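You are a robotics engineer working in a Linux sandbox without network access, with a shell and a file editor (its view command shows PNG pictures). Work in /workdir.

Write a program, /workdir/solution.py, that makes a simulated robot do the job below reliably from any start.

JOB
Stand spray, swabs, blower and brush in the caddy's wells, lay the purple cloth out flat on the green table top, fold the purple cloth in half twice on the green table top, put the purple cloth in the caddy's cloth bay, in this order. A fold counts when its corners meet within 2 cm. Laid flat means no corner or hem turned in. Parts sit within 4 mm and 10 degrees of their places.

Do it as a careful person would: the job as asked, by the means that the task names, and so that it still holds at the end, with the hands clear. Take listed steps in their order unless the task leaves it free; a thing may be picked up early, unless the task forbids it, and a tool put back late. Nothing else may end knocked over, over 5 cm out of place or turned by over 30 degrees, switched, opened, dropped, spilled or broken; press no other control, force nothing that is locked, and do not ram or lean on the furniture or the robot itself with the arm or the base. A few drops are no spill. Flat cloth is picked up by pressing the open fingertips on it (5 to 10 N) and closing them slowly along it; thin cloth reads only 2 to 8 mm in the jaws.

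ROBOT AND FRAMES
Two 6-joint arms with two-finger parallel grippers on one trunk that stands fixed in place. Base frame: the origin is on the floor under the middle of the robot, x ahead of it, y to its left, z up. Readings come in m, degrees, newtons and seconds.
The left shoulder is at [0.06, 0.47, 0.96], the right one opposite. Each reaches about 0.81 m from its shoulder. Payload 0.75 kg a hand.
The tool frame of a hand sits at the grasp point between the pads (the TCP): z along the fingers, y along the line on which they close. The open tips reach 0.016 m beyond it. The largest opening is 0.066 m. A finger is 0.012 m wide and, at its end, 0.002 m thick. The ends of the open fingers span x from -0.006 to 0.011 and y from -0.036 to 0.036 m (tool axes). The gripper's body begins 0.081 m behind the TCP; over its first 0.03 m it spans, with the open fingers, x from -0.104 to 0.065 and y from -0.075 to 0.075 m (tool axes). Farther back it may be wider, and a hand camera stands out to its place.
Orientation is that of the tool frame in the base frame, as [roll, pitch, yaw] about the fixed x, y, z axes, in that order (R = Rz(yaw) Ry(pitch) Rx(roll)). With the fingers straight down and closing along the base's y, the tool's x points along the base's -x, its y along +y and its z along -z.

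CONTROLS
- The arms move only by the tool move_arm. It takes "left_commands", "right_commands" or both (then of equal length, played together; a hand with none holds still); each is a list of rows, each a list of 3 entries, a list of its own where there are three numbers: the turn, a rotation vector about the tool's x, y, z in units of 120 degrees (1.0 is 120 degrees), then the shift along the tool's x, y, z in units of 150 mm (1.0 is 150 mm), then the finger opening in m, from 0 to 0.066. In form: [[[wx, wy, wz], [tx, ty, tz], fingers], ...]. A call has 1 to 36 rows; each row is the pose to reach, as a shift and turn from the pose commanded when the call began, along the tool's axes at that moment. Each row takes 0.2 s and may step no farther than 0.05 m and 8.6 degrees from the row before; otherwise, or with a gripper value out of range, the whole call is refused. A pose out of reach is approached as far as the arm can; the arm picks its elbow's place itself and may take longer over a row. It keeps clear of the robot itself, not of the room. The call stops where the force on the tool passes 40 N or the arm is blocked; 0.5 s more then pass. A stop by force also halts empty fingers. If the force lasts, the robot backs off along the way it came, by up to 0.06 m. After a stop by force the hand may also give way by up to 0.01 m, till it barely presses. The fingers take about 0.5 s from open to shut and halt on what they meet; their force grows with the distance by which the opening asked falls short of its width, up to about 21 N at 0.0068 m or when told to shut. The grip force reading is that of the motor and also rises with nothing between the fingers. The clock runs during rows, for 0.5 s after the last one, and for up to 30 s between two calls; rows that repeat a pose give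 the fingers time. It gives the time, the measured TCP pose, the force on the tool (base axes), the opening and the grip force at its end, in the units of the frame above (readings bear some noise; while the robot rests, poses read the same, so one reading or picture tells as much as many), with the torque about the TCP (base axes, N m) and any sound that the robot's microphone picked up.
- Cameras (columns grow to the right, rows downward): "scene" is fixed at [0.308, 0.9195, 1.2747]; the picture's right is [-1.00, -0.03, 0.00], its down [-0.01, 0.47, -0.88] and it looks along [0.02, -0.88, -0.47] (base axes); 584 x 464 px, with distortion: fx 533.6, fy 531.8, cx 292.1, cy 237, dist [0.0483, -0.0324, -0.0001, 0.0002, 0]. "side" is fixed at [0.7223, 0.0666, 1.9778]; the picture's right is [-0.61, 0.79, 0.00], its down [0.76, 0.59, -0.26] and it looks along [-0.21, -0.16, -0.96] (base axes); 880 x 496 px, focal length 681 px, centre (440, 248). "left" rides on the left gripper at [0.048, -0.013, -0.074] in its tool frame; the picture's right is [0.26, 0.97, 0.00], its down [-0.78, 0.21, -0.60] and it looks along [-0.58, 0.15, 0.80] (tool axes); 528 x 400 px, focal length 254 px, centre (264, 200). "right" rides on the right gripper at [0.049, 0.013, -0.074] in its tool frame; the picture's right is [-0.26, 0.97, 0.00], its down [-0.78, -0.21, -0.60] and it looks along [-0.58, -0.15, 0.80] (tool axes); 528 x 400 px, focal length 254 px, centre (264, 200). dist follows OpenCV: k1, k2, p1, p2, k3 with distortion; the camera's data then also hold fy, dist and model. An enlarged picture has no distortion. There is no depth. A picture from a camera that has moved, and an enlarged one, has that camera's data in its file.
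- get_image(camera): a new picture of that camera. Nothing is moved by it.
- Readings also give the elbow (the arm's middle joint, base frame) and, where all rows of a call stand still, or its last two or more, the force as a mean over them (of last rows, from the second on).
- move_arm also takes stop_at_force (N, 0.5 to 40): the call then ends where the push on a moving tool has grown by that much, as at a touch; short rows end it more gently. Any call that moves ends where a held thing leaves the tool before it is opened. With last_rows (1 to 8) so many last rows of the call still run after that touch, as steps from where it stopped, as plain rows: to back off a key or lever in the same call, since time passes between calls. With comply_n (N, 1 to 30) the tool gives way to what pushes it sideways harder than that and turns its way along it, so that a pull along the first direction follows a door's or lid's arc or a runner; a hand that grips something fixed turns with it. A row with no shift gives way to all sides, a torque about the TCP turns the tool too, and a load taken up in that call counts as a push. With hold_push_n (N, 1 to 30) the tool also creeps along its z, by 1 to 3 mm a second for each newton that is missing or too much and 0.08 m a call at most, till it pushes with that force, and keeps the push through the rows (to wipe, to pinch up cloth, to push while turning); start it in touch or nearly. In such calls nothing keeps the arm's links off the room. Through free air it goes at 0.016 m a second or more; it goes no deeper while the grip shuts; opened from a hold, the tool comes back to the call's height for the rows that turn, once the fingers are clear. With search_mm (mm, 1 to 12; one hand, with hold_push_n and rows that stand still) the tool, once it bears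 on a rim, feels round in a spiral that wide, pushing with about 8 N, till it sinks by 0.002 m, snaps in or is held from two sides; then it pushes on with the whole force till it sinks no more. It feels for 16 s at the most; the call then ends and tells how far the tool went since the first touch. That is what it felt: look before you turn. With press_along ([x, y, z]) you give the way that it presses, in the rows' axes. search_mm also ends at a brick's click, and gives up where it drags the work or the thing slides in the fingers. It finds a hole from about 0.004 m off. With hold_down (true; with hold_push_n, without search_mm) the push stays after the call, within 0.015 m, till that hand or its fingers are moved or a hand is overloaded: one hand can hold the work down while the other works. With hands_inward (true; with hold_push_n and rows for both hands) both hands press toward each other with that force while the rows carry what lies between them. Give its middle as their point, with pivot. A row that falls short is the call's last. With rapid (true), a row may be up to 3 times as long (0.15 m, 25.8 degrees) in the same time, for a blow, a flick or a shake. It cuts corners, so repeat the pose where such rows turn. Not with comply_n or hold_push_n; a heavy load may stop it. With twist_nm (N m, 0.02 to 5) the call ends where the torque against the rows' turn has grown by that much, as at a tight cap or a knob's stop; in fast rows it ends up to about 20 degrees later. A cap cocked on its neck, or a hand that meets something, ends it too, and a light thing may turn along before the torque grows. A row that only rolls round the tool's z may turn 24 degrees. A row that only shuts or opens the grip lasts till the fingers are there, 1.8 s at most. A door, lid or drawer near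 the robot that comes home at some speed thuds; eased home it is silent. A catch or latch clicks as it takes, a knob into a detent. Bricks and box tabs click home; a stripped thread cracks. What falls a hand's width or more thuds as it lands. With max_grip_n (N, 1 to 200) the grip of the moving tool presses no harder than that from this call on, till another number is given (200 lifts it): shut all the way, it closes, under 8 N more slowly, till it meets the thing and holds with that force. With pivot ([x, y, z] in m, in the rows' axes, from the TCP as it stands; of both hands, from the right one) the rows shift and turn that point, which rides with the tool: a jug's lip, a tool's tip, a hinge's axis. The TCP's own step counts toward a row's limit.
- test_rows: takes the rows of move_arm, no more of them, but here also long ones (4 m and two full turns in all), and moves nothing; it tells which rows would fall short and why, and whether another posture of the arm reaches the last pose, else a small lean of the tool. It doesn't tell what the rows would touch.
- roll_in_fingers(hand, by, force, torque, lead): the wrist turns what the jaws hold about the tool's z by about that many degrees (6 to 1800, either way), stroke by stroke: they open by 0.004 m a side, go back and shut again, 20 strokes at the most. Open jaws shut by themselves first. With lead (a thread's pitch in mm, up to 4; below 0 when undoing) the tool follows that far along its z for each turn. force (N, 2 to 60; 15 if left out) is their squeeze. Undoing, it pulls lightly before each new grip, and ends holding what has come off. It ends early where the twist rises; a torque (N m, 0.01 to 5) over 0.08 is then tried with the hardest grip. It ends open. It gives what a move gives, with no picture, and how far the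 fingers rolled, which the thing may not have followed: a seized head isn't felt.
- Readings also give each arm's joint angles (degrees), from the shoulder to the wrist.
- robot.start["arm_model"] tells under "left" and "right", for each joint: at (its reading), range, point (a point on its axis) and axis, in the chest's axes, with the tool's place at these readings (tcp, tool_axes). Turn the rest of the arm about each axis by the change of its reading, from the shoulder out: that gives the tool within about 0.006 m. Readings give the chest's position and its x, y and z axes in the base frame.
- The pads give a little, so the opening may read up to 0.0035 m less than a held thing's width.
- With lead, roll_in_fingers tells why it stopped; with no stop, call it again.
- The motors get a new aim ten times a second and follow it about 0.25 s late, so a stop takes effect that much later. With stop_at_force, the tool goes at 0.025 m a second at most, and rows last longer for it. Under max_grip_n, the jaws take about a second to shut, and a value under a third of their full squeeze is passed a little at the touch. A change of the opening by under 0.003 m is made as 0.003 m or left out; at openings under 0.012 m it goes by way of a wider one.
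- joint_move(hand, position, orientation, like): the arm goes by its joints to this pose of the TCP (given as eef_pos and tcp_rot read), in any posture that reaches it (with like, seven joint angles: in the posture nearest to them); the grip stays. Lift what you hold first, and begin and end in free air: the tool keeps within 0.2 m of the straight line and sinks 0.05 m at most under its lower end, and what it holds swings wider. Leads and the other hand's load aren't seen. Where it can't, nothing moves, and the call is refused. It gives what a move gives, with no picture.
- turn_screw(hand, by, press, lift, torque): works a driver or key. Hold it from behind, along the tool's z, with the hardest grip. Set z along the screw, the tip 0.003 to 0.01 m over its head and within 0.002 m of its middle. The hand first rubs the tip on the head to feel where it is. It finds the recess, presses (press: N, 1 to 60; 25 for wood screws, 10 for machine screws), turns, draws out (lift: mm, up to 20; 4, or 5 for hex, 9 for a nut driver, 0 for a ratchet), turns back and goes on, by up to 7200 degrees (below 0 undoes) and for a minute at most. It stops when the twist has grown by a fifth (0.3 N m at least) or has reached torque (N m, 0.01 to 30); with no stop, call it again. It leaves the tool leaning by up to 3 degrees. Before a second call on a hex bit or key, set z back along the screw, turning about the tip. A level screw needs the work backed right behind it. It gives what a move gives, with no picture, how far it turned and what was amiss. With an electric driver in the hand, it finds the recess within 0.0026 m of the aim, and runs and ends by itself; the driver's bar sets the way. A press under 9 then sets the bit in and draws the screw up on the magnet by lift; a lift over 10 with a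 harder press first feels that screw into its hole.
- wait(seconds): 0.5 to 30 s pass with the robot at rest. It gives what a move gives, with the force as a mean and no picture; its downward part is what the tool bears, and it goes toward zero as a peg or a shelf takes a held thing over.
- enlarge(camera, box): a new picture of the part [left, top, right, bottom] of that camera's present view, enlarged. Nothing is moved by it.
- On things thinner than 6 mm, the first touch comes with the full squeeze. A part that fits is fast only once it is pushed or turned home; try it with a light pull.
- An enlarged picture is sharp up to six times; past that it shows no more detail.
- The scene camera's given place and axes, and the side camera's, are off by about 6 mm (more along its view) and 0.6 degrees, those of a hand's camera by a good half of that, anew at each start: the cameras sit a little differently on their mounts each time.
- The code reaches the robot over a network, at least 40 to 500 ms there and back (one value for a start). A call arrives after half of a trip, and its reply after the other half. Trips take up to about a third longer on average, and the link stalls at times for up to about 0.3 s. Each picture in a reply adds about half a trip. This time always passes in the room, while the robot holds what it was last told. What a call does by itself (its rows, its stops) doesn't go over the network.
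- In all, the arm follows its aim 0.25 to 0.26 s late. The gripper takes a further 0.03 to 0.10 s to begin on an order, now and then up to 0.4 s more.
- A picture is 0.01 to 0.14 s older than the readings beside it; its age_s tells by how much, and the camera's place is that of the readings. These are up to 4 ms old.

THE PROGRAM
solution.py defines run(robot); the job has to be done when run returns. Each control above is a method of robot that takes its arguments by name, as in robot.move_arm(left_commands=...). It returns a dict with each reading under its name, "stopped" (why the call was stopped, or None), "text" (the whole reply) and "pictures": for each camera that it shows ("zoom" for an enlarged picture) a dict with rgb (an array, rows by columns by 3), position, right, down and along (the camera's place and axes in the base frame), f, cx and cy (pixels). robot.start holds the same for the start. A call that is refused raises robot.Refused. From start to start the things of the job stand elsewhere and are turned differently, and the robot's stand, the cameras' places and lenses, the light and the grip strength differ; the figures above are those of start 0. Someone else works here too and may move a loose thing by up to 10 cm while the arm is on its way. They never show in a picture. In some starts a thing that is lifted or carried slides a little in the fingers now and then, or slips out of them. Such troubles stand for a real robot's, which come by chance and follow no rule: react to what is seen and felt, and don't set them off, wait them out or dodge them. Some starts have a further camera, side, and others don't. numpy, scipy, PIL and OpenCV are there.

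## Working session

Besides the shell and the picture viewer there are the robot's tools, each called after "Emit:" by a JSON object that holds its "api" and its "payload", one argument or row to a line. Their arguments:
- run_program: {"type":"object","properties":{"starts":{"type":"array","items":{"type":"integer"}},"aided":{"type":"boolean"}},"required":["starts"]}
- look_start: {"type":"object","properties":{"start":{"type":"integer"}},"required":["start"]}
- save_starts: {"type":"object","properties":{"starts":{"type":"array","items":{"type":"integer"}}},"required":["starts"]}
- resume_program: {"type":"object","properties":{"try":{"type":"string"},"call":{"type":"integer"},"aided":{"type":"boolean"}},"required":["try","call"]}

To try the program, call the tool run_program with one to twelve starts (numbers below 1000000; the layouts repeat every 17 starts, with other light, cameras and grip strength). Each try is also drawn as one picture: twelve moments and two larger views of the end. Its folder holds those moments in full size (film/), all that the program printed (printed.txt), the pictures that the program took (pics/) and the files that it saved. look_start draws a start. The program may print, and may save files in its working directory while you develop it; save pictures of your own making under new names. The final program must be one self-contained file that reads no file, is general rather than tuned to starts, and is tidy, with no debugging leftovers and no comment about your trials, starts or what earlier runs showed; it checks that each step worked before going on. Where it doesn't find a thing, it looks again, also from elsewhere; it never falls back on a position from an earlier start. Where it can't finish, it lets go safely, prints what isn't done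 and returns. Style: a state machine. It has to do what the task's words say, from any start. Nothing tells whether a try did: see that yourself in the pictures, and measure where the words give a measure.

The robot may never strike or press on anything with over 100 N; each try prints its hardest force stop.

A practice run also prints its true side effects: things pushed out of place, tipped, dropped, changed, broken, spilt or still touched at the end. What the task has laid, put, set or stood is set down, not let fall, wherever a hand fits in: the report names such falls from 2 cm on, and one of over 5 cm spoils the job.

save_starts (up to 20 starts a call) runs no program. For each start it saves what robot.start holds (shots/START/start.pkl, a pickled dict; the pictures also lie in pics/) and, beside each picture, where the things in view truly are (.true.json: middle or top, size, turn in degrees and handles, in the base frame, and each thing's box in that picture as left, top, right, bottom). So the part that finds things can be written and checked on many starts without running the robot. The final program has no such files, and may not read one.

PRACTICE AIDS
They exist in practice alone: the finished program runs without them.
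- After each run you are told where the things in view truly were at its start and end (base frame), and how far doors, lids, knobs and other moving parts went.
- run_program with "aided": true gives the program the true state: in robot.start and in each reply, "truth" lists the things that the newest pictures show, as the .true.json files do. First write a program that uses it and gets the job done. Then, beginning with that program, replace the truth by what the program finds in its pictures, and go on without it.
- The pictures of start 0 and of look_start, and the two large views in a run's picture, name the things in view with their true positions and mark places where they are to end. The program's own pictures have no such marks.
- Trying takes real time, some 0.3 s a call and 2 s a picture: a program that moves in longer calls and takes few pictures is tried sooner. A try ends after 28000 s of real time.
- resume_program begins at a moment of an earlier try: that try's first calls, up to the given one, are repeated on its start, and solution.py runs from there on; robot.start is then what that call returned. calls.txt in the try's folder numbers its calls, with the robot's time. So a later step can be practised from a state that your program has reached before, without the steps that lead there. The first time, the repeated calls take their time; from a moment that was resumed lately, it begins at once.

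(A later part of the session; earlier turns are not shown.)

```bash
cd /workdir; cat src/f_cloth.py
```

```text
# ------------------------------------------------------------------ handling the cloth

class ClothHands:
    """What the hands can do with cloth: look at it, pinch, drag, smooth and carry it."""

    GAP = 0.04      # the opening with which cloth is pinched
    LEANS = (0, 10, -10, 20, -20, 30, -30, 37, 43)
    WAYS = np.array([unit(at(direction(a), z)) for a in range(0, 360, 15) for z in (-0.7, 0.0, 0.7)])

    def __init__(self, site):
        self.site, self.rig, self.arms = site, site.rig, site.arms
        self.middle = None      # where the cloth was last

    # ---- looking

    def overhead(self, hand, target, aside, height):
        """A pose from which the hand's camera looks down on the target between the open fingers."""
        arm = self.arms[hand]
        line = arm.mount.R @ unit([0, 0.2, 1])
        for h in np.arange(height, 0.2, -0.04):
            eye = at(target + aside * h, TABLE_Z + h)
            for yaw in (150, 120, 90, -90, -120, -150, 0):
                R = hand_axes(arm.bearing(eye) + yaw)
                R = swing(R @ line, at(target, TABLE_Z) - eye) @ R
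                pose = Pose(eye - R @ arm.mount.p, R)
                if self.site.allows(hand, pose):
                    return pose
        return None

    def locate(self, hand):
        """A rough footprint from one picture: from over the cloth's last place, else from anywhere."""
        table = self.site.table
        centre = (table.low + table.high) / 2
        places = [centre + (0, dy) for dy in (-0.14, -0.32, 0.05, 0.25)]
        for place in places if self.middle is None else [self.middle] + places:
            for _ in range(3):
                pose = self.overhead(hand, place, np.array([-0.35, 0.0]), 0.5)
                if pose is None:
                    break
                self.site.travel(hand, pose, opening=OPEN)
                rough = Footprint([self.site.look(hand)], place, 0.42, cell=0.003)
                if not rough.found:
                    break
                if norm(rough.middle - place) < 0.07:
                    return rough
                place = rough.middle
        raise Trouble("the cloth is not to be seen")

    def scan(self, flat=False, hand="right", z=CLOTH_Z):
        """The cloth's footprint, from three sides."""
        self.site.use(hand)
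        rough = self.locate(hand)
        rim = rough.outline[::20] + 0.025 * rough.normals[::20]
        rim = np.c_[rim, np.full(len(rim), CLOTH_Z)]
        reach = np.linalg.norm(rim[:, :2] - rough.middle, axis=1).max()
        views = [self.site.look(hand, rim)]
        for side in (300, 60):
            pose = self.overhead(hand, rough.middle, 0.27 * direction(side) - (0.06, 0), np.clip(2.2 * reach, 0.36, 0.5))
            if pose:
                self.site.travel(hand, pose)
                views.append(self.site.look(hand, rim))
        cloth = Footprint(views, rough.middle, reach + 0.02, z=z)
        if not cloth.found:
            raise Trouble("the cloth is not to be seen")
        if flat or cloth.area > 0.6 * CLOTH_SIDE ** 2:
            cloth = Footprint(cloth.registered_views(), rough.middle, reach + 0.02, z=z)
        DEV.scanned(self.site, cloth, views)  # DEV
        self.middle = cloth.middle
        return cloth

    # ---- poses

    def clear(self, pose, opening):
        """Whether the hand keeps off the caddy and the things, and its body off the table."""
        skin = hand_skin(opening)
        points, body = pose.point(skin), skin[:, 2] < -0.05
        solids = [self.site.caddy, *self.site.things.values()]
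        return (points[body, 2].min() > TABLE_Z + 0.012 and all(solid.gap(points[body]) > 0.008 for solid in solids)
                and all(solid.gap(points) > 0.003 for solid in solids))

    def apart(self, *poses):
        """Whether the two hands, in these poses, keep off each other and off each other's forearm."""
        skins = [pose.point(hand_skin(self.GAP)) for pose in poses]
        if ((skins[1] @ self.WAYS.T).min(0) - (skins[0] @ self.WAYS.T).max(0)).max() < 0.012:
            return False
        for arm, pose, skin in zip(self.arms.values(), poses, skins[::-1]):
            q = arm.solve(pose)
            joints = arm.chain(arm.q if q is None else q)[1]
            if np.linalg.norm(np.linspace(joints[2], joints[4], 12)[:, None] - skin, axis=2).min() < 0.06:
                return False
        return True

    def can_press(self, hand, places, axes, gap=GAP):
        """Whether both fingertips can be pressed on the table at all of these places."""
        poses = [tip_pose(at(place, TABLE_Z + 0.005), axes) for place in places]
        return all(self.site.table.inset(pose.tip + np.outer((-gap, gap), axes[:, 1]) / 2).min() > 0.008
                   and self.clear(pose, gap)
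                   and self.site.allows(hand, pose.shifted(-0.013 * UP), pose.shifted(0.04 * UP), opening=gap, margin=1.5)
                   for pose in poses)

    def levels(self, hand, places, yaw, gap=GAP):
        """The axes of this yaw with which the hand can press on the places, the steepest first."""
        return (R for R in (hand_axes(yaw, lean) for lean in self.LEANS) if self.can_press(hand, places, R, gap))

    def level(self, hand, places, *yaws, gap=GAP):
        """The first of the `levels` for any of these yaws, or None."""
        return next((R for yaw in yaws for R in self.levels(hand, places, yaw, gap)), None)

    def level_like(self, hand, places, axes, gap=GAP):
        """The axes nearest to the given ones with which the hand can press on the places, or None."""
        yaw = lean_and_yaw(axes)[1]
        options = [hand_axes(yaw + by, lean) for by in (-24, -12, 0, 12, 24) for lean in self.LEANS]
        options.sort(key=lambda R: norm(R[:, 2] - axes[:, 2]) ** 2 + 3 * norm(R[:, 1] - axes[:, 1]) ** 2)
        return next((R for R in options if self.can_press(hand, places, R, gap)), None)

    def aloft(self, hand, tip, axes):
        """The pose with the shut fingers at a point, leaning from these axes and raised no more than is needed."""
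        arm = self.arms[hand]
        way = at(direction(arm.bearing(tip) - 90), 0)
        leaning = [turn(np.radians(lean) * way) @ axes for lean in sorted(range(-32, 81, 4), key=abs)]
        leaning = [R for R in leaning if R[2, 2] < -0.15]
        poses = (tip_pose(tip + by * UP, R) for by in np.arange(0, 0.06, 0.006) for R in leaning)
        pose = next((pose for pose in poses if arm.spans(pose) and self.clear(pose, 0.0)
                     and self.site.allows(hand, pose, opening=0.0, margin=1.5)), None)
        return pose or arm.drawn_in(tip_pose(tip + max(TABLE_Z + 0.12 - tip[2], 0) * UP, leaning[-1]))

    def both_aloft(self, tips, axes):
        way = at(direction(heading(tips[1] - tips[0]) - 90), 0)
        for tilt in np.radians(np.arange(0, 41, 5)):
            poses = [self.aloft(hand, tip, turn(side * tilt * way) @ R)
                     for hand, tip, R, side in zip(HANDS, tips, axes, (1, -1))]
            if self.apart(*poses):
                break
        return poses

    def pinches(self, hand, corner, yaw, leeway=90):
        """Ways to pinch a corner with about this yaw or its opposite, the best first: (cost, pose on the table)."""
        options = []
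        for d in range(-180, 180, 15):
            x, y = direction(yaw + d), direction(yaw + d + 90)
            place = corner.tip + sum(hem * (0.005 + (self.GAP / 2 + 0.002) * abs(y @ hem) + 0.006 * abs(x @ hem))
                                     for hem in corner.hems)
            wrist = wrap(yaw + d - self.arms[hand].bearing(place))
            if abs(wrap(d, 180)) <= leeway:
                options.append(((wrap(d, 180) / 25) ** 2 + (wrist / 120) ** 2, yaw + d, place))
        for cost, way, place in sorted(options, key=lambda option: option[0]):
            for R in self.levels(hand, [place], way):
                yield cost + (1 - R[2, 2] ** 2) * 2, tip_pose(at(place, TABLE_Z), R)

    # ---- one hand

    def pressing(self, hand, rows, push):
        """Plays rows of (level shift, opening) while the fingertips press on the table."""
        arm = self.arms[hand]
        start = arm.aim
        for _ in range(4):
            start = Pose(at(start.p, arm.aim.p[2]), start.R)
            stopped = self.rig.send({hand: [(start.shifted(at(shift, 0)), opening) for shift, opening in rows]},
                                    hold_push_n=push, press_along=(-UP @ arm.aim.R).tolist())
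            if not stopped:
                return
            # Cloth that shifts under the fingertips can end the call as a lost load would.
            row = re.search(r"row (\d+).*left the tool", stopped)
            if row is None:
                break
            rows = rows[min(int(row[1]), len(rows)) - 1:]
        raise Trouble(f"the {hand} hand was stopped on the cloth ({stopped})")

    def touch(self, hand, pose, opening, push):
        arm, low = self.arms[hand], pose.shifted(0.009 * UP)
        self.site.travel(hand, low.shifted(0.04 * UP), opening=opening, height=TABLE_Z + 0.1)
        arm.aim = arm.read
        self.site.move(hand, low, step=0.02)
        self.rig.settle(hand, low, tries=1)
        self.pressing(hand, [((0, 0), opening)] * 6, push)

    def even_out(self, hand, slope, push):
        """Rocks the pressing hand until the line of its fingertips has this slope, so that both bear alike."""
        arm = self.arms[hand]
        for _ in range(4):
            jaw = arm.pose.R[:, 1]
            if abs(jaw[2] - slope) < 0.003:
                break
            rocked = tip_pose(arm.aim.tip, turn((slope - jaw[2]) * unit(np.cross(jaw, UP))) @ arm.aim.R)
            self.rig.send({hand: [(rocked, arm.opening)] * 2}, hold_push_n=push, press_along=(-UP @ arm.aim.R).tolist())

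    def rise(self, hand, by):
        arm = self.arms[hand]
        self.rig.go(hand, arm.drawn_in(self.rig.aimed(hand).shifted(by * UP)), step=0.025)
        arm.aim = arm.read

    def holds(self, hand):
        return self.arms[hand].opening == 0 and self.arms[hand].width > 0.0012

    def pinch(self, hand, pose, inward, gap=GAP, push=8):
        """Pinches up the cloth at a pose on the table; if that fails, a little farther in."""
        for deeper in (0.0, 0.004, 0.012):
            self.touch(hand, pose.shifted(at(deeper * inward, 0)), gap, push)
            self.pressing(hand, [((0, 0), opening) for opening in np.linspace(gap, 0, round(gap / 0.013) + 1)[1:]], push)
            self.rise(hand, 0.04)
            DEV.show("   pinch", hand, pose.tip[:2].round(3), "yaw %.0f lean %.0f" % (lean_and_yaw(pose.R)[1], np.degrees(norm(lean_and_yaw(pose.R)[0]))), self.arms[hand].width)  # DEV
            if self.holds(hand):
                return
        raise Trouble(f"the {hand} hand got no hold of the cloth")

    def take_edge(self, hand, pose, inward, gap):
        """One fingertip pins all layers near their edge while the other comes from outside and turns the edge up."""
        self.touch(hand, pose, gap, 5)
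        self.even_out(hand, pose.R[2, 1], 5)
        DEV.show("   edge", hand, ((self.arms[hand].pose.tip - pose.tip) * 1e3).round(1), "yaw %.0f lean %.0f" % (lean_and_yaw(pose.R)[1], np.degrees(norm(lean_and_yaw(pose.R)[0]))))  # DEV
        self.pressing(hand, [(inward * (gap - w) / 2, w) for w in np.r_[np.linspace(gap, 0, 5)[1:], 0, 0]], 5)
        self.rise(hand, 0.03)
        DEV.show("        ", ((self.arms[hand].pose.tip - pose.tip) * 1e3).round(1), self.arms[hand].width)  # DEV
        if not self.holds(hand):
            raise Trouble(f"the {hand} hand got no hold of the cloth's edge")

    def unpinch(self, hand, still=(0, 0), gap=GAP):
        """Lets go while pressing, which spreads the pleat again. The jaw toward `still` stays in place."""
        jaw = self.arms[hand].pose.R[:2, 1]
        away = -jaw * np.clip(2 * jaw @ still, -1, 1)
        self.pressing(hand, [((0, 0), 0.0)] * 6, 6)
        self.pressing(hand, [(away * w / 2, w) for w in np.minimum(np.arange(0.014, gap + 0.02, 0.01), gap + 0.004)], 6)
        self.rise(hand, 0.07)

    def release(self, *hands):
        """Opens the fingers just a little, so that they push no cloth aside, and raises them."""
        self.rig.set_fingers(dict.fromkeys(hands, 0.02), rows=2)
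        self.rig.follow({hand: [self.arms[hand].drawn_in(self.rig.aimed(hand).shifted(0.08 * UP))] for hand in hands},
                        step=0.025)

    def pressable(self, places, yaws, gap):
        """A hand that can press on these places, and its axes; the right one if it can."""
        for hand in HANDS[::-1]:
            ordered = sorted(yaws, key=lambda yaw: abs(wrap(yaw - self.arms[hand].bearing(places[0]))))
            R = self.level(hand, places, *ordered, gap=gap)
            if R is not None:
                return hand, R
        return None

    def slide(self, hand, by):
        """Slides the cloth on which the hand presses, and lifts the hand."""
        arm = self.arms[hand]
        goal = arm.pose.tip[:2] + by
        for _ in range(2):
            rest = goal - arm.pose.tip[:2]
            count = min(int(norm(rest) / 0.012) + 1, 36)
            if norm(rest) > 0.004:
                self.pressing(hand, [(rest * (i + 1) / count, arm.opening) for i in range(count)], 3)
        self.rise(hand, 0.06)

    def drag(self, start, by):
        """Presses on a spot of the cloth and slides it over the table, as far as one hand gets."""
        for share in (1, 0.7, 0.4):
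            found = self.pressable([start, start + share * by], range(0, 360, 30), self.GAP)
            if found:
                self.site.use(found[0])
                self.touch(found[0], tip_pose(at(start, TABLE_Z), found[1]), self.GAP, 3)
                self.slide(found[0], share * by)
                self.middle = self.middle + share * by
                return
        raise Trouble("no hand gets to that part of the cloth")

    def smooth(self, place, outward):
        """One fingertip pins the cloth at a place while the other sweeps outward just over it. Returns whether it could."""
        for way in heading(outward) + np.array([0, 20, -20, 40, -40]):
            out = direction(way)
            found = self.pressable([place + OPEN / 2 * out], (way + 90, way - 90), OPEN)
            if found and self.can_press(found[0], [place], found[1], 0.0):
                hand, R = found[0], turn(np.radians(3) * np.cross(at(out, 0), UP)) @ found[1]
                self.site.use(hand)
                self.touch(hand, tip_pose(at(place, TABLE_Z), R), 0.0, 4)
                self.pressing(hand, [(out * w / 2, w) for w in np.r_[np.linspace(0, OPEN, 9)[1:], OPEN]], 4)
                self.rise(hand, 0.06)
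                return True
        return False

    # ---- both hands

    def together(self, pairs, step=0.03, **options):
        """Takes both hands, with the cloth, through pairs of poses."""
        stopped = self.rig.follow({hand: [pair[i] for pair in pairs] for i, hand in enumerate(HANDS)}, step, **options)
        if stopped or not all(map(self.holds, HANDS)):
            raise Trouble(f"the cloth was not carried to the end ({stopped or 'it slipped out'})")

    def make_way(self):
        """Takes the right hand to where it waits for the left one to take hold."""
        tip = at((self.site.table.low[0] + 0.13, self.site.caddy.pose.p[1] - 0.55), TABLE_Z + 0.25)
        self.site.travel("right", self.aloft("right", tip, hand_axes(0)))

    def span(self):
        return norm(self.arms["left"].pose.tip - self.arms["right"].pose.tip)

    def stretch(self):
        """Draws the right hand away from the left until the cloth between them is taut. Returns their distance."""
        arm = self.arms["right"]
        for _ in range(7):
            was, away = self.span(), unit(arm.pose.tip - self.arms["left"].pose.tip)
            self.rig.send({"right": [(arm.aim, 0.0)] * 14}, hold_push_n=2, press_along=(away @ arm.aim.R).tolist())
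            if self.span() < was + 0.02:
                break
        DEV.show("   stretch %.3f %.3f" % (was, self.span()))  # DEV
        for arm in self.arms.values():
            arm.aim = arm.read
        return self.span()
```

```bash
cd /workdir; cat src/e_clothsight.py src/g_spread.py
```

```text
# ------------------------------------------------------------------ seeing the cloth

CLOTH_Z = TABLE_Z + 0.002
CLOTH_SIDE = 0.31


def purpleness(view):
    """Near 1 on the cloth, 0 off it, passing through one half at its edge."""
    r, g, b, _ = shares(view.rgb * (view.balance / view.balance.mean()), 0.6)
    near = ndimage.binary_dilation(ndimage.binary_opening((b - g > 0.05) & (r - g > 0.015)), iterations=4)
    return np.clip(0.5 + ((r + b) / 2 - g - 0.01) / 0.08, 0, 1) * near


class Corner:
    """A point of the cloth's outline that sticks out."""

    def __init__(self, tip, inward, angle, quality):
        self.tip, self.inward, self.angle, self.quality = tip, inward, angle, quality

    @property
    def hems(self):
        return [direction(heading(self.inward) + side) for side in (-45, 45)]


class Footprint:
    """Where the cloth lies: the part of a level plane that no view shows bare."""

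    def __init__(self, views, middle, half, cell=0.001, z=CLOTH_Z):
        self.views, self.cell, self.origin, self.z = views, cell, np.asarray(middle)[:2] - half, z
        steps = np.arange(int(2 * half / cell)) * cell
        grid = np.stack(np.broadcast_arrays(self.origin[0] + steps[None], self.origin[1] + steps[:, None], z), -1)
        self.layers = np.array([view.sample(purpleness(view), grid) for view in views])
        self.seen = np.array([view.sample(~view.hidden, grid) > 0.99 for view in views])
        self.pictures = [view.sample(view.rgb, grid) for view in views]
        self.known = self.seen.any(0)
        level = np.where(self.seen, self.layers, 1).min(0) * self.known
        labels, count = ndimage.label(ndimage.binary_closing(level > 0.5, iterations=2))
        sizes = np.bincount(labels.ravel())[1:]
        self.mask = ndimage.binary_fill_holes(labels == 1 + sizes.argmax()) if count else labels > 0
        self.area = self.mask.sum() * cell ** 2
        self.found = self.area > 3e-4
        if self.found:
            contour = max(cv2.findContours(np.uint8(self.mask), cv2.RETR_EXTERNAL, cv2.CHAIN_APPROX_NONE)[0], key=len)
            self.outline = self.evenly(self.origin + contour[:, 0] * cell)
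            self.middle = self.origin + np.array(ndimage.center_of_mass(self.mask))[::-1] * cell

    def registered_views(self):
        """The views, each shifted by the few millimetres that make it agree with the others on a flat outline."""
        widths, seen = self.margins
        shared = seen.all(0)
        if shared.mean() < 0.5:
            return self.views
        views = []
        for view, own in zip(self.views, widths[:, shared] - widths[:, shared].mean(0)):
            shift = least_squares(lambda d: self.normals[shared] @ d - own, [0, 0], loss="cauchy", f_scale=0.001).x
            views.append(view.placed(view.pose.shifted(at(-np.clip(shift, -0.005, 0.005), 0))))
        return views

    @staticmethod
    def evenly(points):
        """The closed line again, counter-clockwise, with a point every millimetre."""
        points = ndimage.gaussian_filter1d(points, 1.0, axis=0, mode="wrap")
        if cv2.contourArea(np.float32(points), True) < 0:
            points = points[::-1]
        points = np.r_[points, points[:1]]
        length = np.r_[0, np.cumsum(np.linalg.norm(np.diff(points, axis=0), axis=1))]
        marks = np.arange(0, length[-1], 0.001)
        return np.c_[np.interp(marks, length, points[:, 0]), np.interp(marks, length, points[:, 1])]

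    def read(self, image, points):
        cells = (np.asarray(points, float) - self.origin) / self.cell
        return ndimage.map_coordinates(np.asarray(image, np.float32), [cells[..., 1], cells[..., 0]], order=1)

    @property
    def whole(self):
        """Whether the outline runs everywhere against something that was seen."""
        return self.read(ndimage.binary_erosion(self.known, iterations=3), self.outline).mean() > 0.995

    def normals(self):
        along = np.roll(self.outline, -5, 0) - np.roll(self.outline, 5, 0)
        return np.c_[along[:, 1], -along[:, 0]] / np.maximum(np.linalg.norm(along, axis=1, keepdims=True), 1e-9)

    def margins(self):
        """For each view and each point of the outline: how far out the cloth shows, and whether that was seen."""
        strips = self.outline[:, None] + np.arange(-0.003, 0.015, 0.001)[:, None] * self.normals[:, None]
        return (np.array([self.read(layer, strips).sum(1) * 0.001 for layer in self.layers]),
                np.array([self.read(seen, strips).min(1) > 0.5 for seen in self.seen]))

    def blur(self):
        """For each point of the outline, how far the views disagree on it. They agree only at the table's level."""
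        widths, seen = self.margins
        spread = np.where(seen, widths, 0).max(0) - np.where(seen, widths, 1).min(0)
        return ndimage.median_filter(np.maximum(spread, 0), 9, mode="wrap")

    def inside(self, point, depth):
        """The place nearest to a point that lies so deep within the outline, or as deep as any."""
        depths = ndimage.distance_transform_edt(self.mask) * self.cell
        places = self.origin + np.argwhere(depths >= min(depth, 0.8 * depths.max()))[:, ::-1] * self.cell
        return places[np.linalg.norm(places - point, axis=1).argmin()]

    def index(self, point):
        return int(np.linalg.norm(self.outline - point, axis=1).argmin())

    def stretch_between(self, a, b):
        """The indices of the outline from a to b, counter-clockwise."""
        first, count = self.index(a), len(self.outline)
        return (first + np.arange((self.index(b) - first) % count + 1)) % count

    def extreme(self, way):
        """The point that sticks out farthest in a direction, as a corner."""
        tip = self.outline[(self.outline @ way).argmax()]
        match = min(self.corners, key=lambda corner: norm(corner.tip - tip), default=None)
        if match and norm(match.tip - tip) < 0.02:
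            return match
        i = self.index(tip)
        return Corner(tip, unit(self.outline.take([i - 30, i + 30], 0, mode="wrap").mean(0) - tip), 140, 0.0)

    def corners(self, leg=22):
        """The points that stick out, the likeliest true corner first."""
        line, count = self.outline, len(self.outline)
        before, after = line - np.roll(line, 12, 0), np.roll(line, -12, 0) - line
        bend = np.arctan2(before[:, 0] * after[:, 1] - before[:, 1] * after[:, 0], (before * after).sum(1))
        peaks = np.nonzero((bend > 0.7) & (bend == ndimage.maximum_filter1d(bend, 21, mode="wrap")))[0]
        corners = []
        for i in peaks:
            sides, crooked = [], 0.0
            for sign in (-1, 1):
                points = line[(i + sign * np.arange(4, leg + 1)) % count]
                way = np.linalg.svd(points - points.mean(0))[2][0]
                way *= np.sign(way @ (points[-1] - points[0]))
                crooked = max(crooked, np.std((points - points.mean(0)) @ [way[1], -way[0]]))
                sides.append((points.mean(0), way))
            (p, a), (q, b) = sides
            angle = np.degrees(np.arccos(np.clip(a @ b, -1, 1)))
            if not 30 < angle < 140:
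                continue
            tip, inward = p + a * np.linalg.solve(np.c_[a, -b], q - p)[0], unit(a + b)
            blunt = np.linalg.norm(line - tip, axis=1).min()
            corner = Corner(tip, inward, angle, 0.0)
            corner.blunt, corner.crooked = blunt, crooked
            corner.raised, corner.uneven = self.raised(tip, a, b), self.uneven(tip, a, b)
            corner.quality = float(np.exp(-0.5 * (((angle - 90) / 12) ** 2 + (max(blunt - 0.002, 0) / 0.002) ** 2
                                                  + (crooked / 0.0012) ** 2 + (corner.raised / 0.004) ** 2
                                                  + (corner.uneven / 0.08) ** 2)))
            corners.append(corner)
        return sorted(corners, key=lambda c: -c.quality)

    def raised(self, tip, a, b):
        """How much the views disagree about a corner's two edges: they agree only at the table's level."""
        worst = 0.0
        for along, other in ((a, b), (b, a)):
            out = -unit(other - along * (other @ along))
            strip = tip + np.arange(0.002, 0.02, 0.002)[:, None, None] * along + np.arange(-0.003, 0.015, 0.001)[:, None] * out
            widths = [self.read(layer, strip).sum(1).mean() * 0.001
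                      for layer, seen in zip(self.layers, self.seen) if self.read(seen, strip).min() > 0.5]
            if widths:
                worst = max(worst, np.ptp(widths))
        return worst

    def uneven(self, tip, a, b):
        """How much the shade varies within a corner; a single flat layer is evenly lit."""
        u, v = np.meshgrid(*[np.arange(0.004, 0.024, 0.001)] * 2)
        patch = tip + u[..., None] * a + v[..., None] * b
        shades = [self.read(cv2.GaussianBlur(picture[..., 1], (0, 0), 1.0), patch)
                  for picture, seen in zip(self.pictures, self.seen) if self.read(seen, patch).min() > 0.5]
        return float(np.median([s.std() / (s.mean() + 5) for s in shades])) if shades else 0.1


class Sheet:
    """The four-sided shape of cloth that lies open or folded. Its corners run counter-clockwise."""

    def __init__(self, cloth):
        angle = cv2.minAreaRect(np.float32(cloth.outline))[2]
        lines = [self.hem(cloth, angle + 90 * k) for k in range(4)]
        self.corners = np.array([np.linalg.solve([a[0], b[0]], [a[1], b[1]]) for a, b in zip(lines[-1:] + lines, lines)])
        self.sides = np.linalg.norm(np.roll(self.corners, -1, 0) - self.corners, axis=1)
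        self.fill = cloth.area / cv2.contourArea(np.float32(self.corners))
        self.outline, self.normals = cloth.outline, cloth.normals
        # how much is missing at each corner, and how far it stands up
        self.lacks = np.array([((cloth.outline - tip) @ unit(self.middle - tip)).min() for tip in self.corners])
        self.raised = np.array([np.sort(cloth.blur.take(cloth.index(tip) + np.arange(-25, 26), mode="wrap"))[-18]
                                for tip in self.corners])

    @staticmethod
    def hem(cloth, facing):
        """The straight side that faces about this way: its outward normal, and its offset along that."""
        points = cloth.outline[cloth.normals @ direction(facing) > 0.8]
        if len(points) < 20:
            return direction(facing), (cloth.outline @ direction(facing)).max()
        normals = direction(facing + np.arange(-12, 12.1, 0.5)).T
        offsets = normals @ points.T
        marks = offsets.max(1)[:, None] - np.arange(0, 0.03, 0.001)
        beyond = offsets[:, None] - marks[..., None]
        support = np.exp(-0.5 * (beyond / 0.002) ** 2).sum(2) - (beyond > 0.005).sum(2)
        i, j = np.unravel_index(support.argmax(), support.shape)
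        return normals[i], marks[i, j] + np.mean(beyond[i, j][abs(beyond[i, j]) < 0.004])

    @property
    def middle(self):
        return self.corners.mean(0)

    @property
    def open(self):
        """Whether it is spread to about its full size, though corners may be turned in."""
        return self.sides.min() > 0.9 * CLOTH_SIDE and self.fill > 0.92 and self.lacks.max() < 0.055

    @property
    def flat(self):
        return self.sides.min() > 0.95 * CLOTH_SIDE and self.fill > 0.97 and self.lacks.max() < 0.0085

    def folded(self, times):
        """Whether it has the size of the cloth folded in half so often; layers that don't meet make it larger."""
        sizes = np.sort([self.sides[::2].mean(), self.sides[1::2].mean()])
        excess = sizes - CLOTH_SIDE * np.array([0.5, 1 / times])
        return self.fill > 0.9 and excess.min() > -0.025 and excess.max() < 0.025

    def side_facing(self, way):
        """The number of the side that faces most this way. Side k runs from corner k to the next."""
        return int(np.argmax([unit(self.on_side(k) - self.middle) @ way for k in range(4)]))

    def on_side(self, k, share=0.5):
        return self.corners[k % 4] + share * (self.corners[(k + 1) % 4] - self.corners[k % 4])

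    def moved_onto(self, cloth, by, edge):
        """The same shape after a slide of about `by`, fitted to as much of it as lies beyond the table's edge."""
        def placed(x, points):
            return self.middle + by + x[:2] + (points - self.middle) @ spin(x[2] * 200)[:2, :2].T

        keep = np.nonzero(self.outline[:, 0] + by[0] > edge + 0.03)[0][::4]
        depth = (ndimage.distance_transform_edt(cloth.mask) - ndimage.distance_transform_edt(~cloth.mask)) * cloth.cell
        x = np.zeros(3)
        for scale in (0.01, 0.002):
            x = least_squares(lambda x: cloth.read(depth, placed(x, self.outline[keep])), x, loss="cauchy",
                              f_scale=scale, diff_step=None, jac="3-point", x_scale=0.01).x
        other = copy.copy(self)
        other.corners, other.outline = placed(x, self.corners), placed(x, self.outline)
        other.misfit = np.percentile(abs(cloth.read(depth, other.outline[keep])), 85)
        return other
# ------------------------------------------------------------------ laying the cloth out flat

class Spreader:
    """Opens the cloth: hangs it from two corners and draws it onto the table over the near edge."""

    def __init__(self, hands):
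        self.hands, self.site, self.arms = hands, hands.site, hands.arms
        self.smoothed = []      # the corners that were smoothed since the cloth was laid: (place, what it lacked)
        self.tried = []         # the pairs of places at which the cloth could not be lifted

    @property
    def edge(self):
        return self.site.table.low[0] + 0.007

    @property
    def brink(self):
        """The x at which the cloth hangs before it is drawn onto the table."""
        return max(self.edge - 0.06, Site.STAND_X + 0.022)

    @property
    def wall(self):
        """The y at which the caddy begins."""
        return self.site.caddy.pose.point(np.r_[Caddy.HALF, 0] * [[1, -1, 0], [-1, -1, 0]])[:, 1].min()

    @property
    def lane(self):
        """The y along which the left hand draws the cloth, past the caddy."""
        return self.wall - 0.046

    def choose_pairs(self, cloth):
        """Pairs of points of the outline, for the left and the right hand; the likeliest ends of one hem first."""
        points = [corner for corner in cloth.corners if corner.quality > 0.1]
        for way in range(0, 360, 20):
            corner = cloth.extreme(direction(way))
            if all(norm(corner.tip - other.tip) > 0.02 for other in points):
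                points.append(corner)
        hull = cloth.outline[::10]
        longest = np.linalg.norm(hull[:, None] - hull, axis=2).max()
        shoulder, options = self.arms["left"].shoulder[:2], []
        for left, right in itertools.permutations(points, 2):
            length, line = norm(left.tip - right.tip), heading(right.tip - left.tip)
            if not 0.085 < length < CLOTH_SIDE + 0.04 or abs(wrap(line + 65)) > 105:
                continue
            between = min(cloth.stretch_between(left.tip, right.tip), cloth.stretch_between(right.tip, left.tip), key=len)
            hem = np.sum(cloth.blur[between] < 0.003) * 0.001 if len(between) < 350 else 0.0
            score = 1.5 * (left.quality + right.quality) + (hem / CLOTH_SIDE) ** 2 + 3 * min(length, 0.15)
            score += sum(norm(corner.tip - cloth.middle) for corner in (left, right)) / longest
            score -= 2.5 * (length > 0.82 * longest and hem < 0.7 * length)
            score -= 0.8 * ((cloth.middle - left.tip) @ direction(line + 90) > 0)
            score -= 4 * max(norm(left.tip - shoulder) - 0.66, 0)
            score -= 2 * sum(norm(left.tip - a) + norm(right.tip - b) < 0.04 for a, b in self.tried)
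            options.append((score, left, right))
        return [option[1:] for option in sorted(options, key=lambda option: -option[0])]

    def plan_pinches(self, left, right):
        """For each hand a pose to take its corner in, and how it turns to bring the hem in line; or None."""
        line, choices = unit(right.tip - left.tip), []
        for hand, corner in zip(HANDS, (left, right)):
            hem = max((side * hem for hem in corner.hems for side in (-1, 1)), key=lambda hem: hem @ line)
            way = heading(hem if corner.quality > 0.3 else line)
            by = wrap(-90 - way)
            options = itertools.islice(self.hands.pinches(hand, corner, way, 45), 24)
            turns = ((cost, pose, self.turn_for(hand, pose, by)) for cost, pose in options)
            choices.append([option for option in turns if option[2] is not None])
        pairs = sorted(itertools.product(*choices), key=lambda pair: pair[0][0] + pair[1][0])
        return next(((a[1:], b[1:]) for a, b in pairs[:150] if self.hands.apart(a[1].shifted(0.04 * UP), b[1])), None)

    def turn_for(self, hand, pose, by):
        """The turn of about `by` that the wrist can make on the way to where the cloth is laid, or None."""
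        arm, yaw = self.arms[hand], lean_and_yaw(pose.R)[1]
        yaw = arm.bearing(pose.tip) + wrap(yaw - arm.bearing(pose.tip))
        end = np.clip(yaw + by, *((-84, -40) if hand == "left" else (-110, 130)))
        return end - yaw if abs(end - yaw - by) < 50 else None

    def shift_for(self, cloth, places):
        """The slide that keeps the cloth on the free table and brings two of its places within the hands' reach."""
        shifts = np.stack(np.meshgrid(*[np.arange(-0.4, 0.4, 0.005)] * 2), -1).reshape(-1, 2)
        low, high = cloth.outline.min(0) + shifts, cloth.outline.max(0) + shifts
        cost = 0.05 * np.linalg.norm(shifts, axis=1)
        cost += 10 * (np.maximum(max(self.edge, Site.STAND_X + 0.03) + 0.012 - low[:, 0], 0)
                      + np.maximum(high[:, 1] - self.lane - 0.015, 0))
        for hand, place in zip(HANDS, places):
            cost += 10 * np.maximum(np.linalg.norm(place + shifts - self.arms[hand].shoulder[:2], axis=1) - 0.56, 0) ** 2
        return shifts[cost.argmin()]

    def shift(self, cloth, by):
        """Slides the whole cloth, by a spot ahead of its middle."""
        ahead = 0.55 * ((cloth.outline - cloth.middle) @ unit(by)).max()
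        self.hands.drag(cloth.inside(cloth.middle + ahead * unit(by), 0.025), by)

    def hang(self, corners, plan):
        """Lifts the cloth by two corners and stretches it. Returns the hands' axes and their distance."""
        hands = self.hands
        hands.make_way()
        for hand, corner, (pose, _) in zip(HANDS, corners, plan):
            hands.pinch(hand, pose, corner.inward)
        a, b = (self.arms[hand].pose.tip[:2] for hand in HANDS)
        goal, by, way = np.array([self.edge + 0.1, self.lane]), wrap(-90 - heading(b - a)), []
        for share, height in ((0.05, 0.1), (0.3, 0.2), (0.65, 0.29), (1, 0.34)):
            tip = at(a + share * (goal - a), TABLE_Z + height)
            line = at(direction(heading(b - a) + share * by), 0) * min(norm(b - a), 0.26)
            axes = [spin(share * own) @ steeper(pose.R, 45 - 25 * share) for pose, own in plan]
            way.append(hands.both_aloft((tip, tip + line), axes))
        hands.together(way)
        return axes, hands.stretch() - 0.004

    def lay(self, axes, span, overturned):
        """Draws the hanging cloth onto the table, away from the robot; the table's edge opens what is curled under."""
        hands, edge, brink = self.hands, self.edge, self.brink
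        if brink < edge:
            way, far = [(brink, 0.34), (brink, 0.2), (brink, 0.06), (edge + 0.02, 0.04), (edge + 0.1, 0.03)], edge + 0.3
        else:
            way = [(brink + x, height) for x, height in ((0, 0.34), (0, 0.3), (0.05, 0.22), (0.13, 0.13), (0.22, 0.05))]
            far = brink + 0.29

        def places(x):
            return [np.array([x, self.lane - aside]) for aside in (0, span)]

        for x in np.arange(far, way[-1][0], -0.012):
            level = [hands.level_like(hand, [place, place + (0.02, 0)], R) for hand, place, R in zip(HANDS, places(x), axes)]
            if all(R is not None for R in level):
                end = [tip_pose(at(place, TABLE_Z + 0.012), R) for place, R in zip(places(x), level)]
                break
        else:
            x, overturned = way[-1][0] + 0.04, True
            end = hands.both_aloft([at(place, TABLE_Z + 0.016) for place in places(x)], axes)
        DEV.snap("hang", "scene")  # DEV
        hands.together([hands.both_aloft([at(place, TABLE_Z + height) for place in places(mark)], axes)
                        for mark, height in way] + [[pose.shifted(0.012 * UP) for pose in end], end])
        DEV.snap("laid"); DEV.show("   laid", overturned, "short %.3f" % (far - x), "t", DEV.time)  # DEV

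        def let_go(hand):
            return hands.release(hand) if overturned else hands.unpinch(hand, (-1, 0))

        # The left arm may be too short to draw all of the cloth onto the table; then the right does the rest.
        let_go("right")
        middle, rest = np.mean(places(x - 0.02), 0), np.array([far - x, 0])
        R = hands.level("right", [middle, middle + rest], 0, 15, 30) if far - x > 0.01 else None
        if R is not None:
            hands.touch("right", tip_pose(at(middle, TABLE_Z), R), hands.GAP, 3)
        let_go("left")
        if R is not None:
            hands.slide("right", rest)
        hands.middle = np.mean(places(far - 0.13), 0)

    def open_out(self, cloth):
        """One step toward an open cloth: slides it within reach, or hangs and lays it."""
        over = self.edge + 0.004 - cloth.outline[:, 0].min()
        if over > 0:
            self.shift(cloth, np.array([min(over + 0.03, 0.1), 0]))
            return
        for left, right in self.choose_pairs(cloth)[:8]:
            plan = self.plan_pinches(left, right)
            DEV.show("   pair", DEV.which(self.site, left), DEV.which(self.site, right), plan is not None)  # DEV
            if plan:
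                overturned = (cloth.middle - left.tip) @ direction(heading(right.tip - left.tip) + 90) > 0
                self.tried.append((left.tip, right.tip))
                self.lay(*self.hang((left, right), plan), overturned)
                self.tried, self.smoothed = [], []
                return
            by = self.shift_for(cloth, (left.tip, right.tip))
            if norm(by) > 0.025:
                DEV.show("   shift", by)  # DEV
                self.shift(cloth, by)
                return
        raise Trouble("no two corners of the cloth can be taken")

    def rough_corners(self, sheet):
        """The corners that are turned in or stand up, and that smoothing has not yet failed to help."""
        rough = []
        for k, tip in enumerate(sheet.corners if sheet.open else []):
            before = [lack for way, lack in self.smoothed if way @ unit(tip - sheet.middle) > 0.8]
            helped = not before or len(before) < 3 and sheet.lacks[k] < before[-1] - 0.004
            if helped and (sheet.lacks[k] > 0.0065 or sheet.raised[k] > 0.004):
                rough.append(k)
        return rough

    def smooth(self, cloth, sheet):
        """Sweeps the rough corners outward, from behind where their tips lie if they are turned in."""
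        done, corners = False, self.rough_corners(sheet)
        for k in corners:
            out, first = unit(sheet.corners[k] - sheet.middle), max(2 * sheet.lacks[k] + 0.018, 0.045)
            if self.hands.smooth(sheet.corners[k] - first * out, out):
                DEV.show("   smoothed", k, "%.3f" % first)  # DEV
                if first > 0.062:
                    self.hands.smooth(sheet.corners[k] - 0.048 * out, out)
                self.smoothed.append((out, sheet.lacks[k]))
                done = True
        if not done and sheet.outline[:, 1].max() > self.wall - 0.09:
            self.shift(cloth, np.array([0, self.wall - 0.11 - sheet.outline[:, 1].max()]))
        elif not done:
            self.smoothed += [(unit(sheet.corners[k] - sheet.middle), 0.0) for k in corners]

    def put_down(self):
        """Lets go of the cloth, wherever the hands are; a hand that holds it aloft first lays it on the table."""
        hands = self.hands
        aloft = [hand for hand, arm in self.arms.items()
                 if hands.holds(hand) and (arm.pose.tip[2] > TABLE_Z + 0.06 or arm.pose.tip[0] < self.edge + 0.08)]
        for hand, arm in self.arms.items():
            arm.aim = arm.read
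            if hand not in aloft[-1:] and (arm.opening < 0.02 or arm.pose.tip[2] < TABLE_Z + 0.1):
                hands.release(hand)
        for hand in aloft[-1:]:
            pose, y = self.arms[hand].pose, self.lane - (0.05 if hand == "left" else 0.15)
            self.site.use(hand)
            way = ((pose.tip, 0.34), ((self.edge + 0.06, y), 0.34), ((self.edge + 0.16, y), 0.12), ((self.edge + 0.22, y), 0.025))
            self.site.move(hand, *[hands.aloft(hand, at(place, TABLE_Z + height), steeper(pose.R, 10)) for place, height in way])
            hands.release(hand)
            hands.middle = np.array([self.edge + 0.15, y])
```

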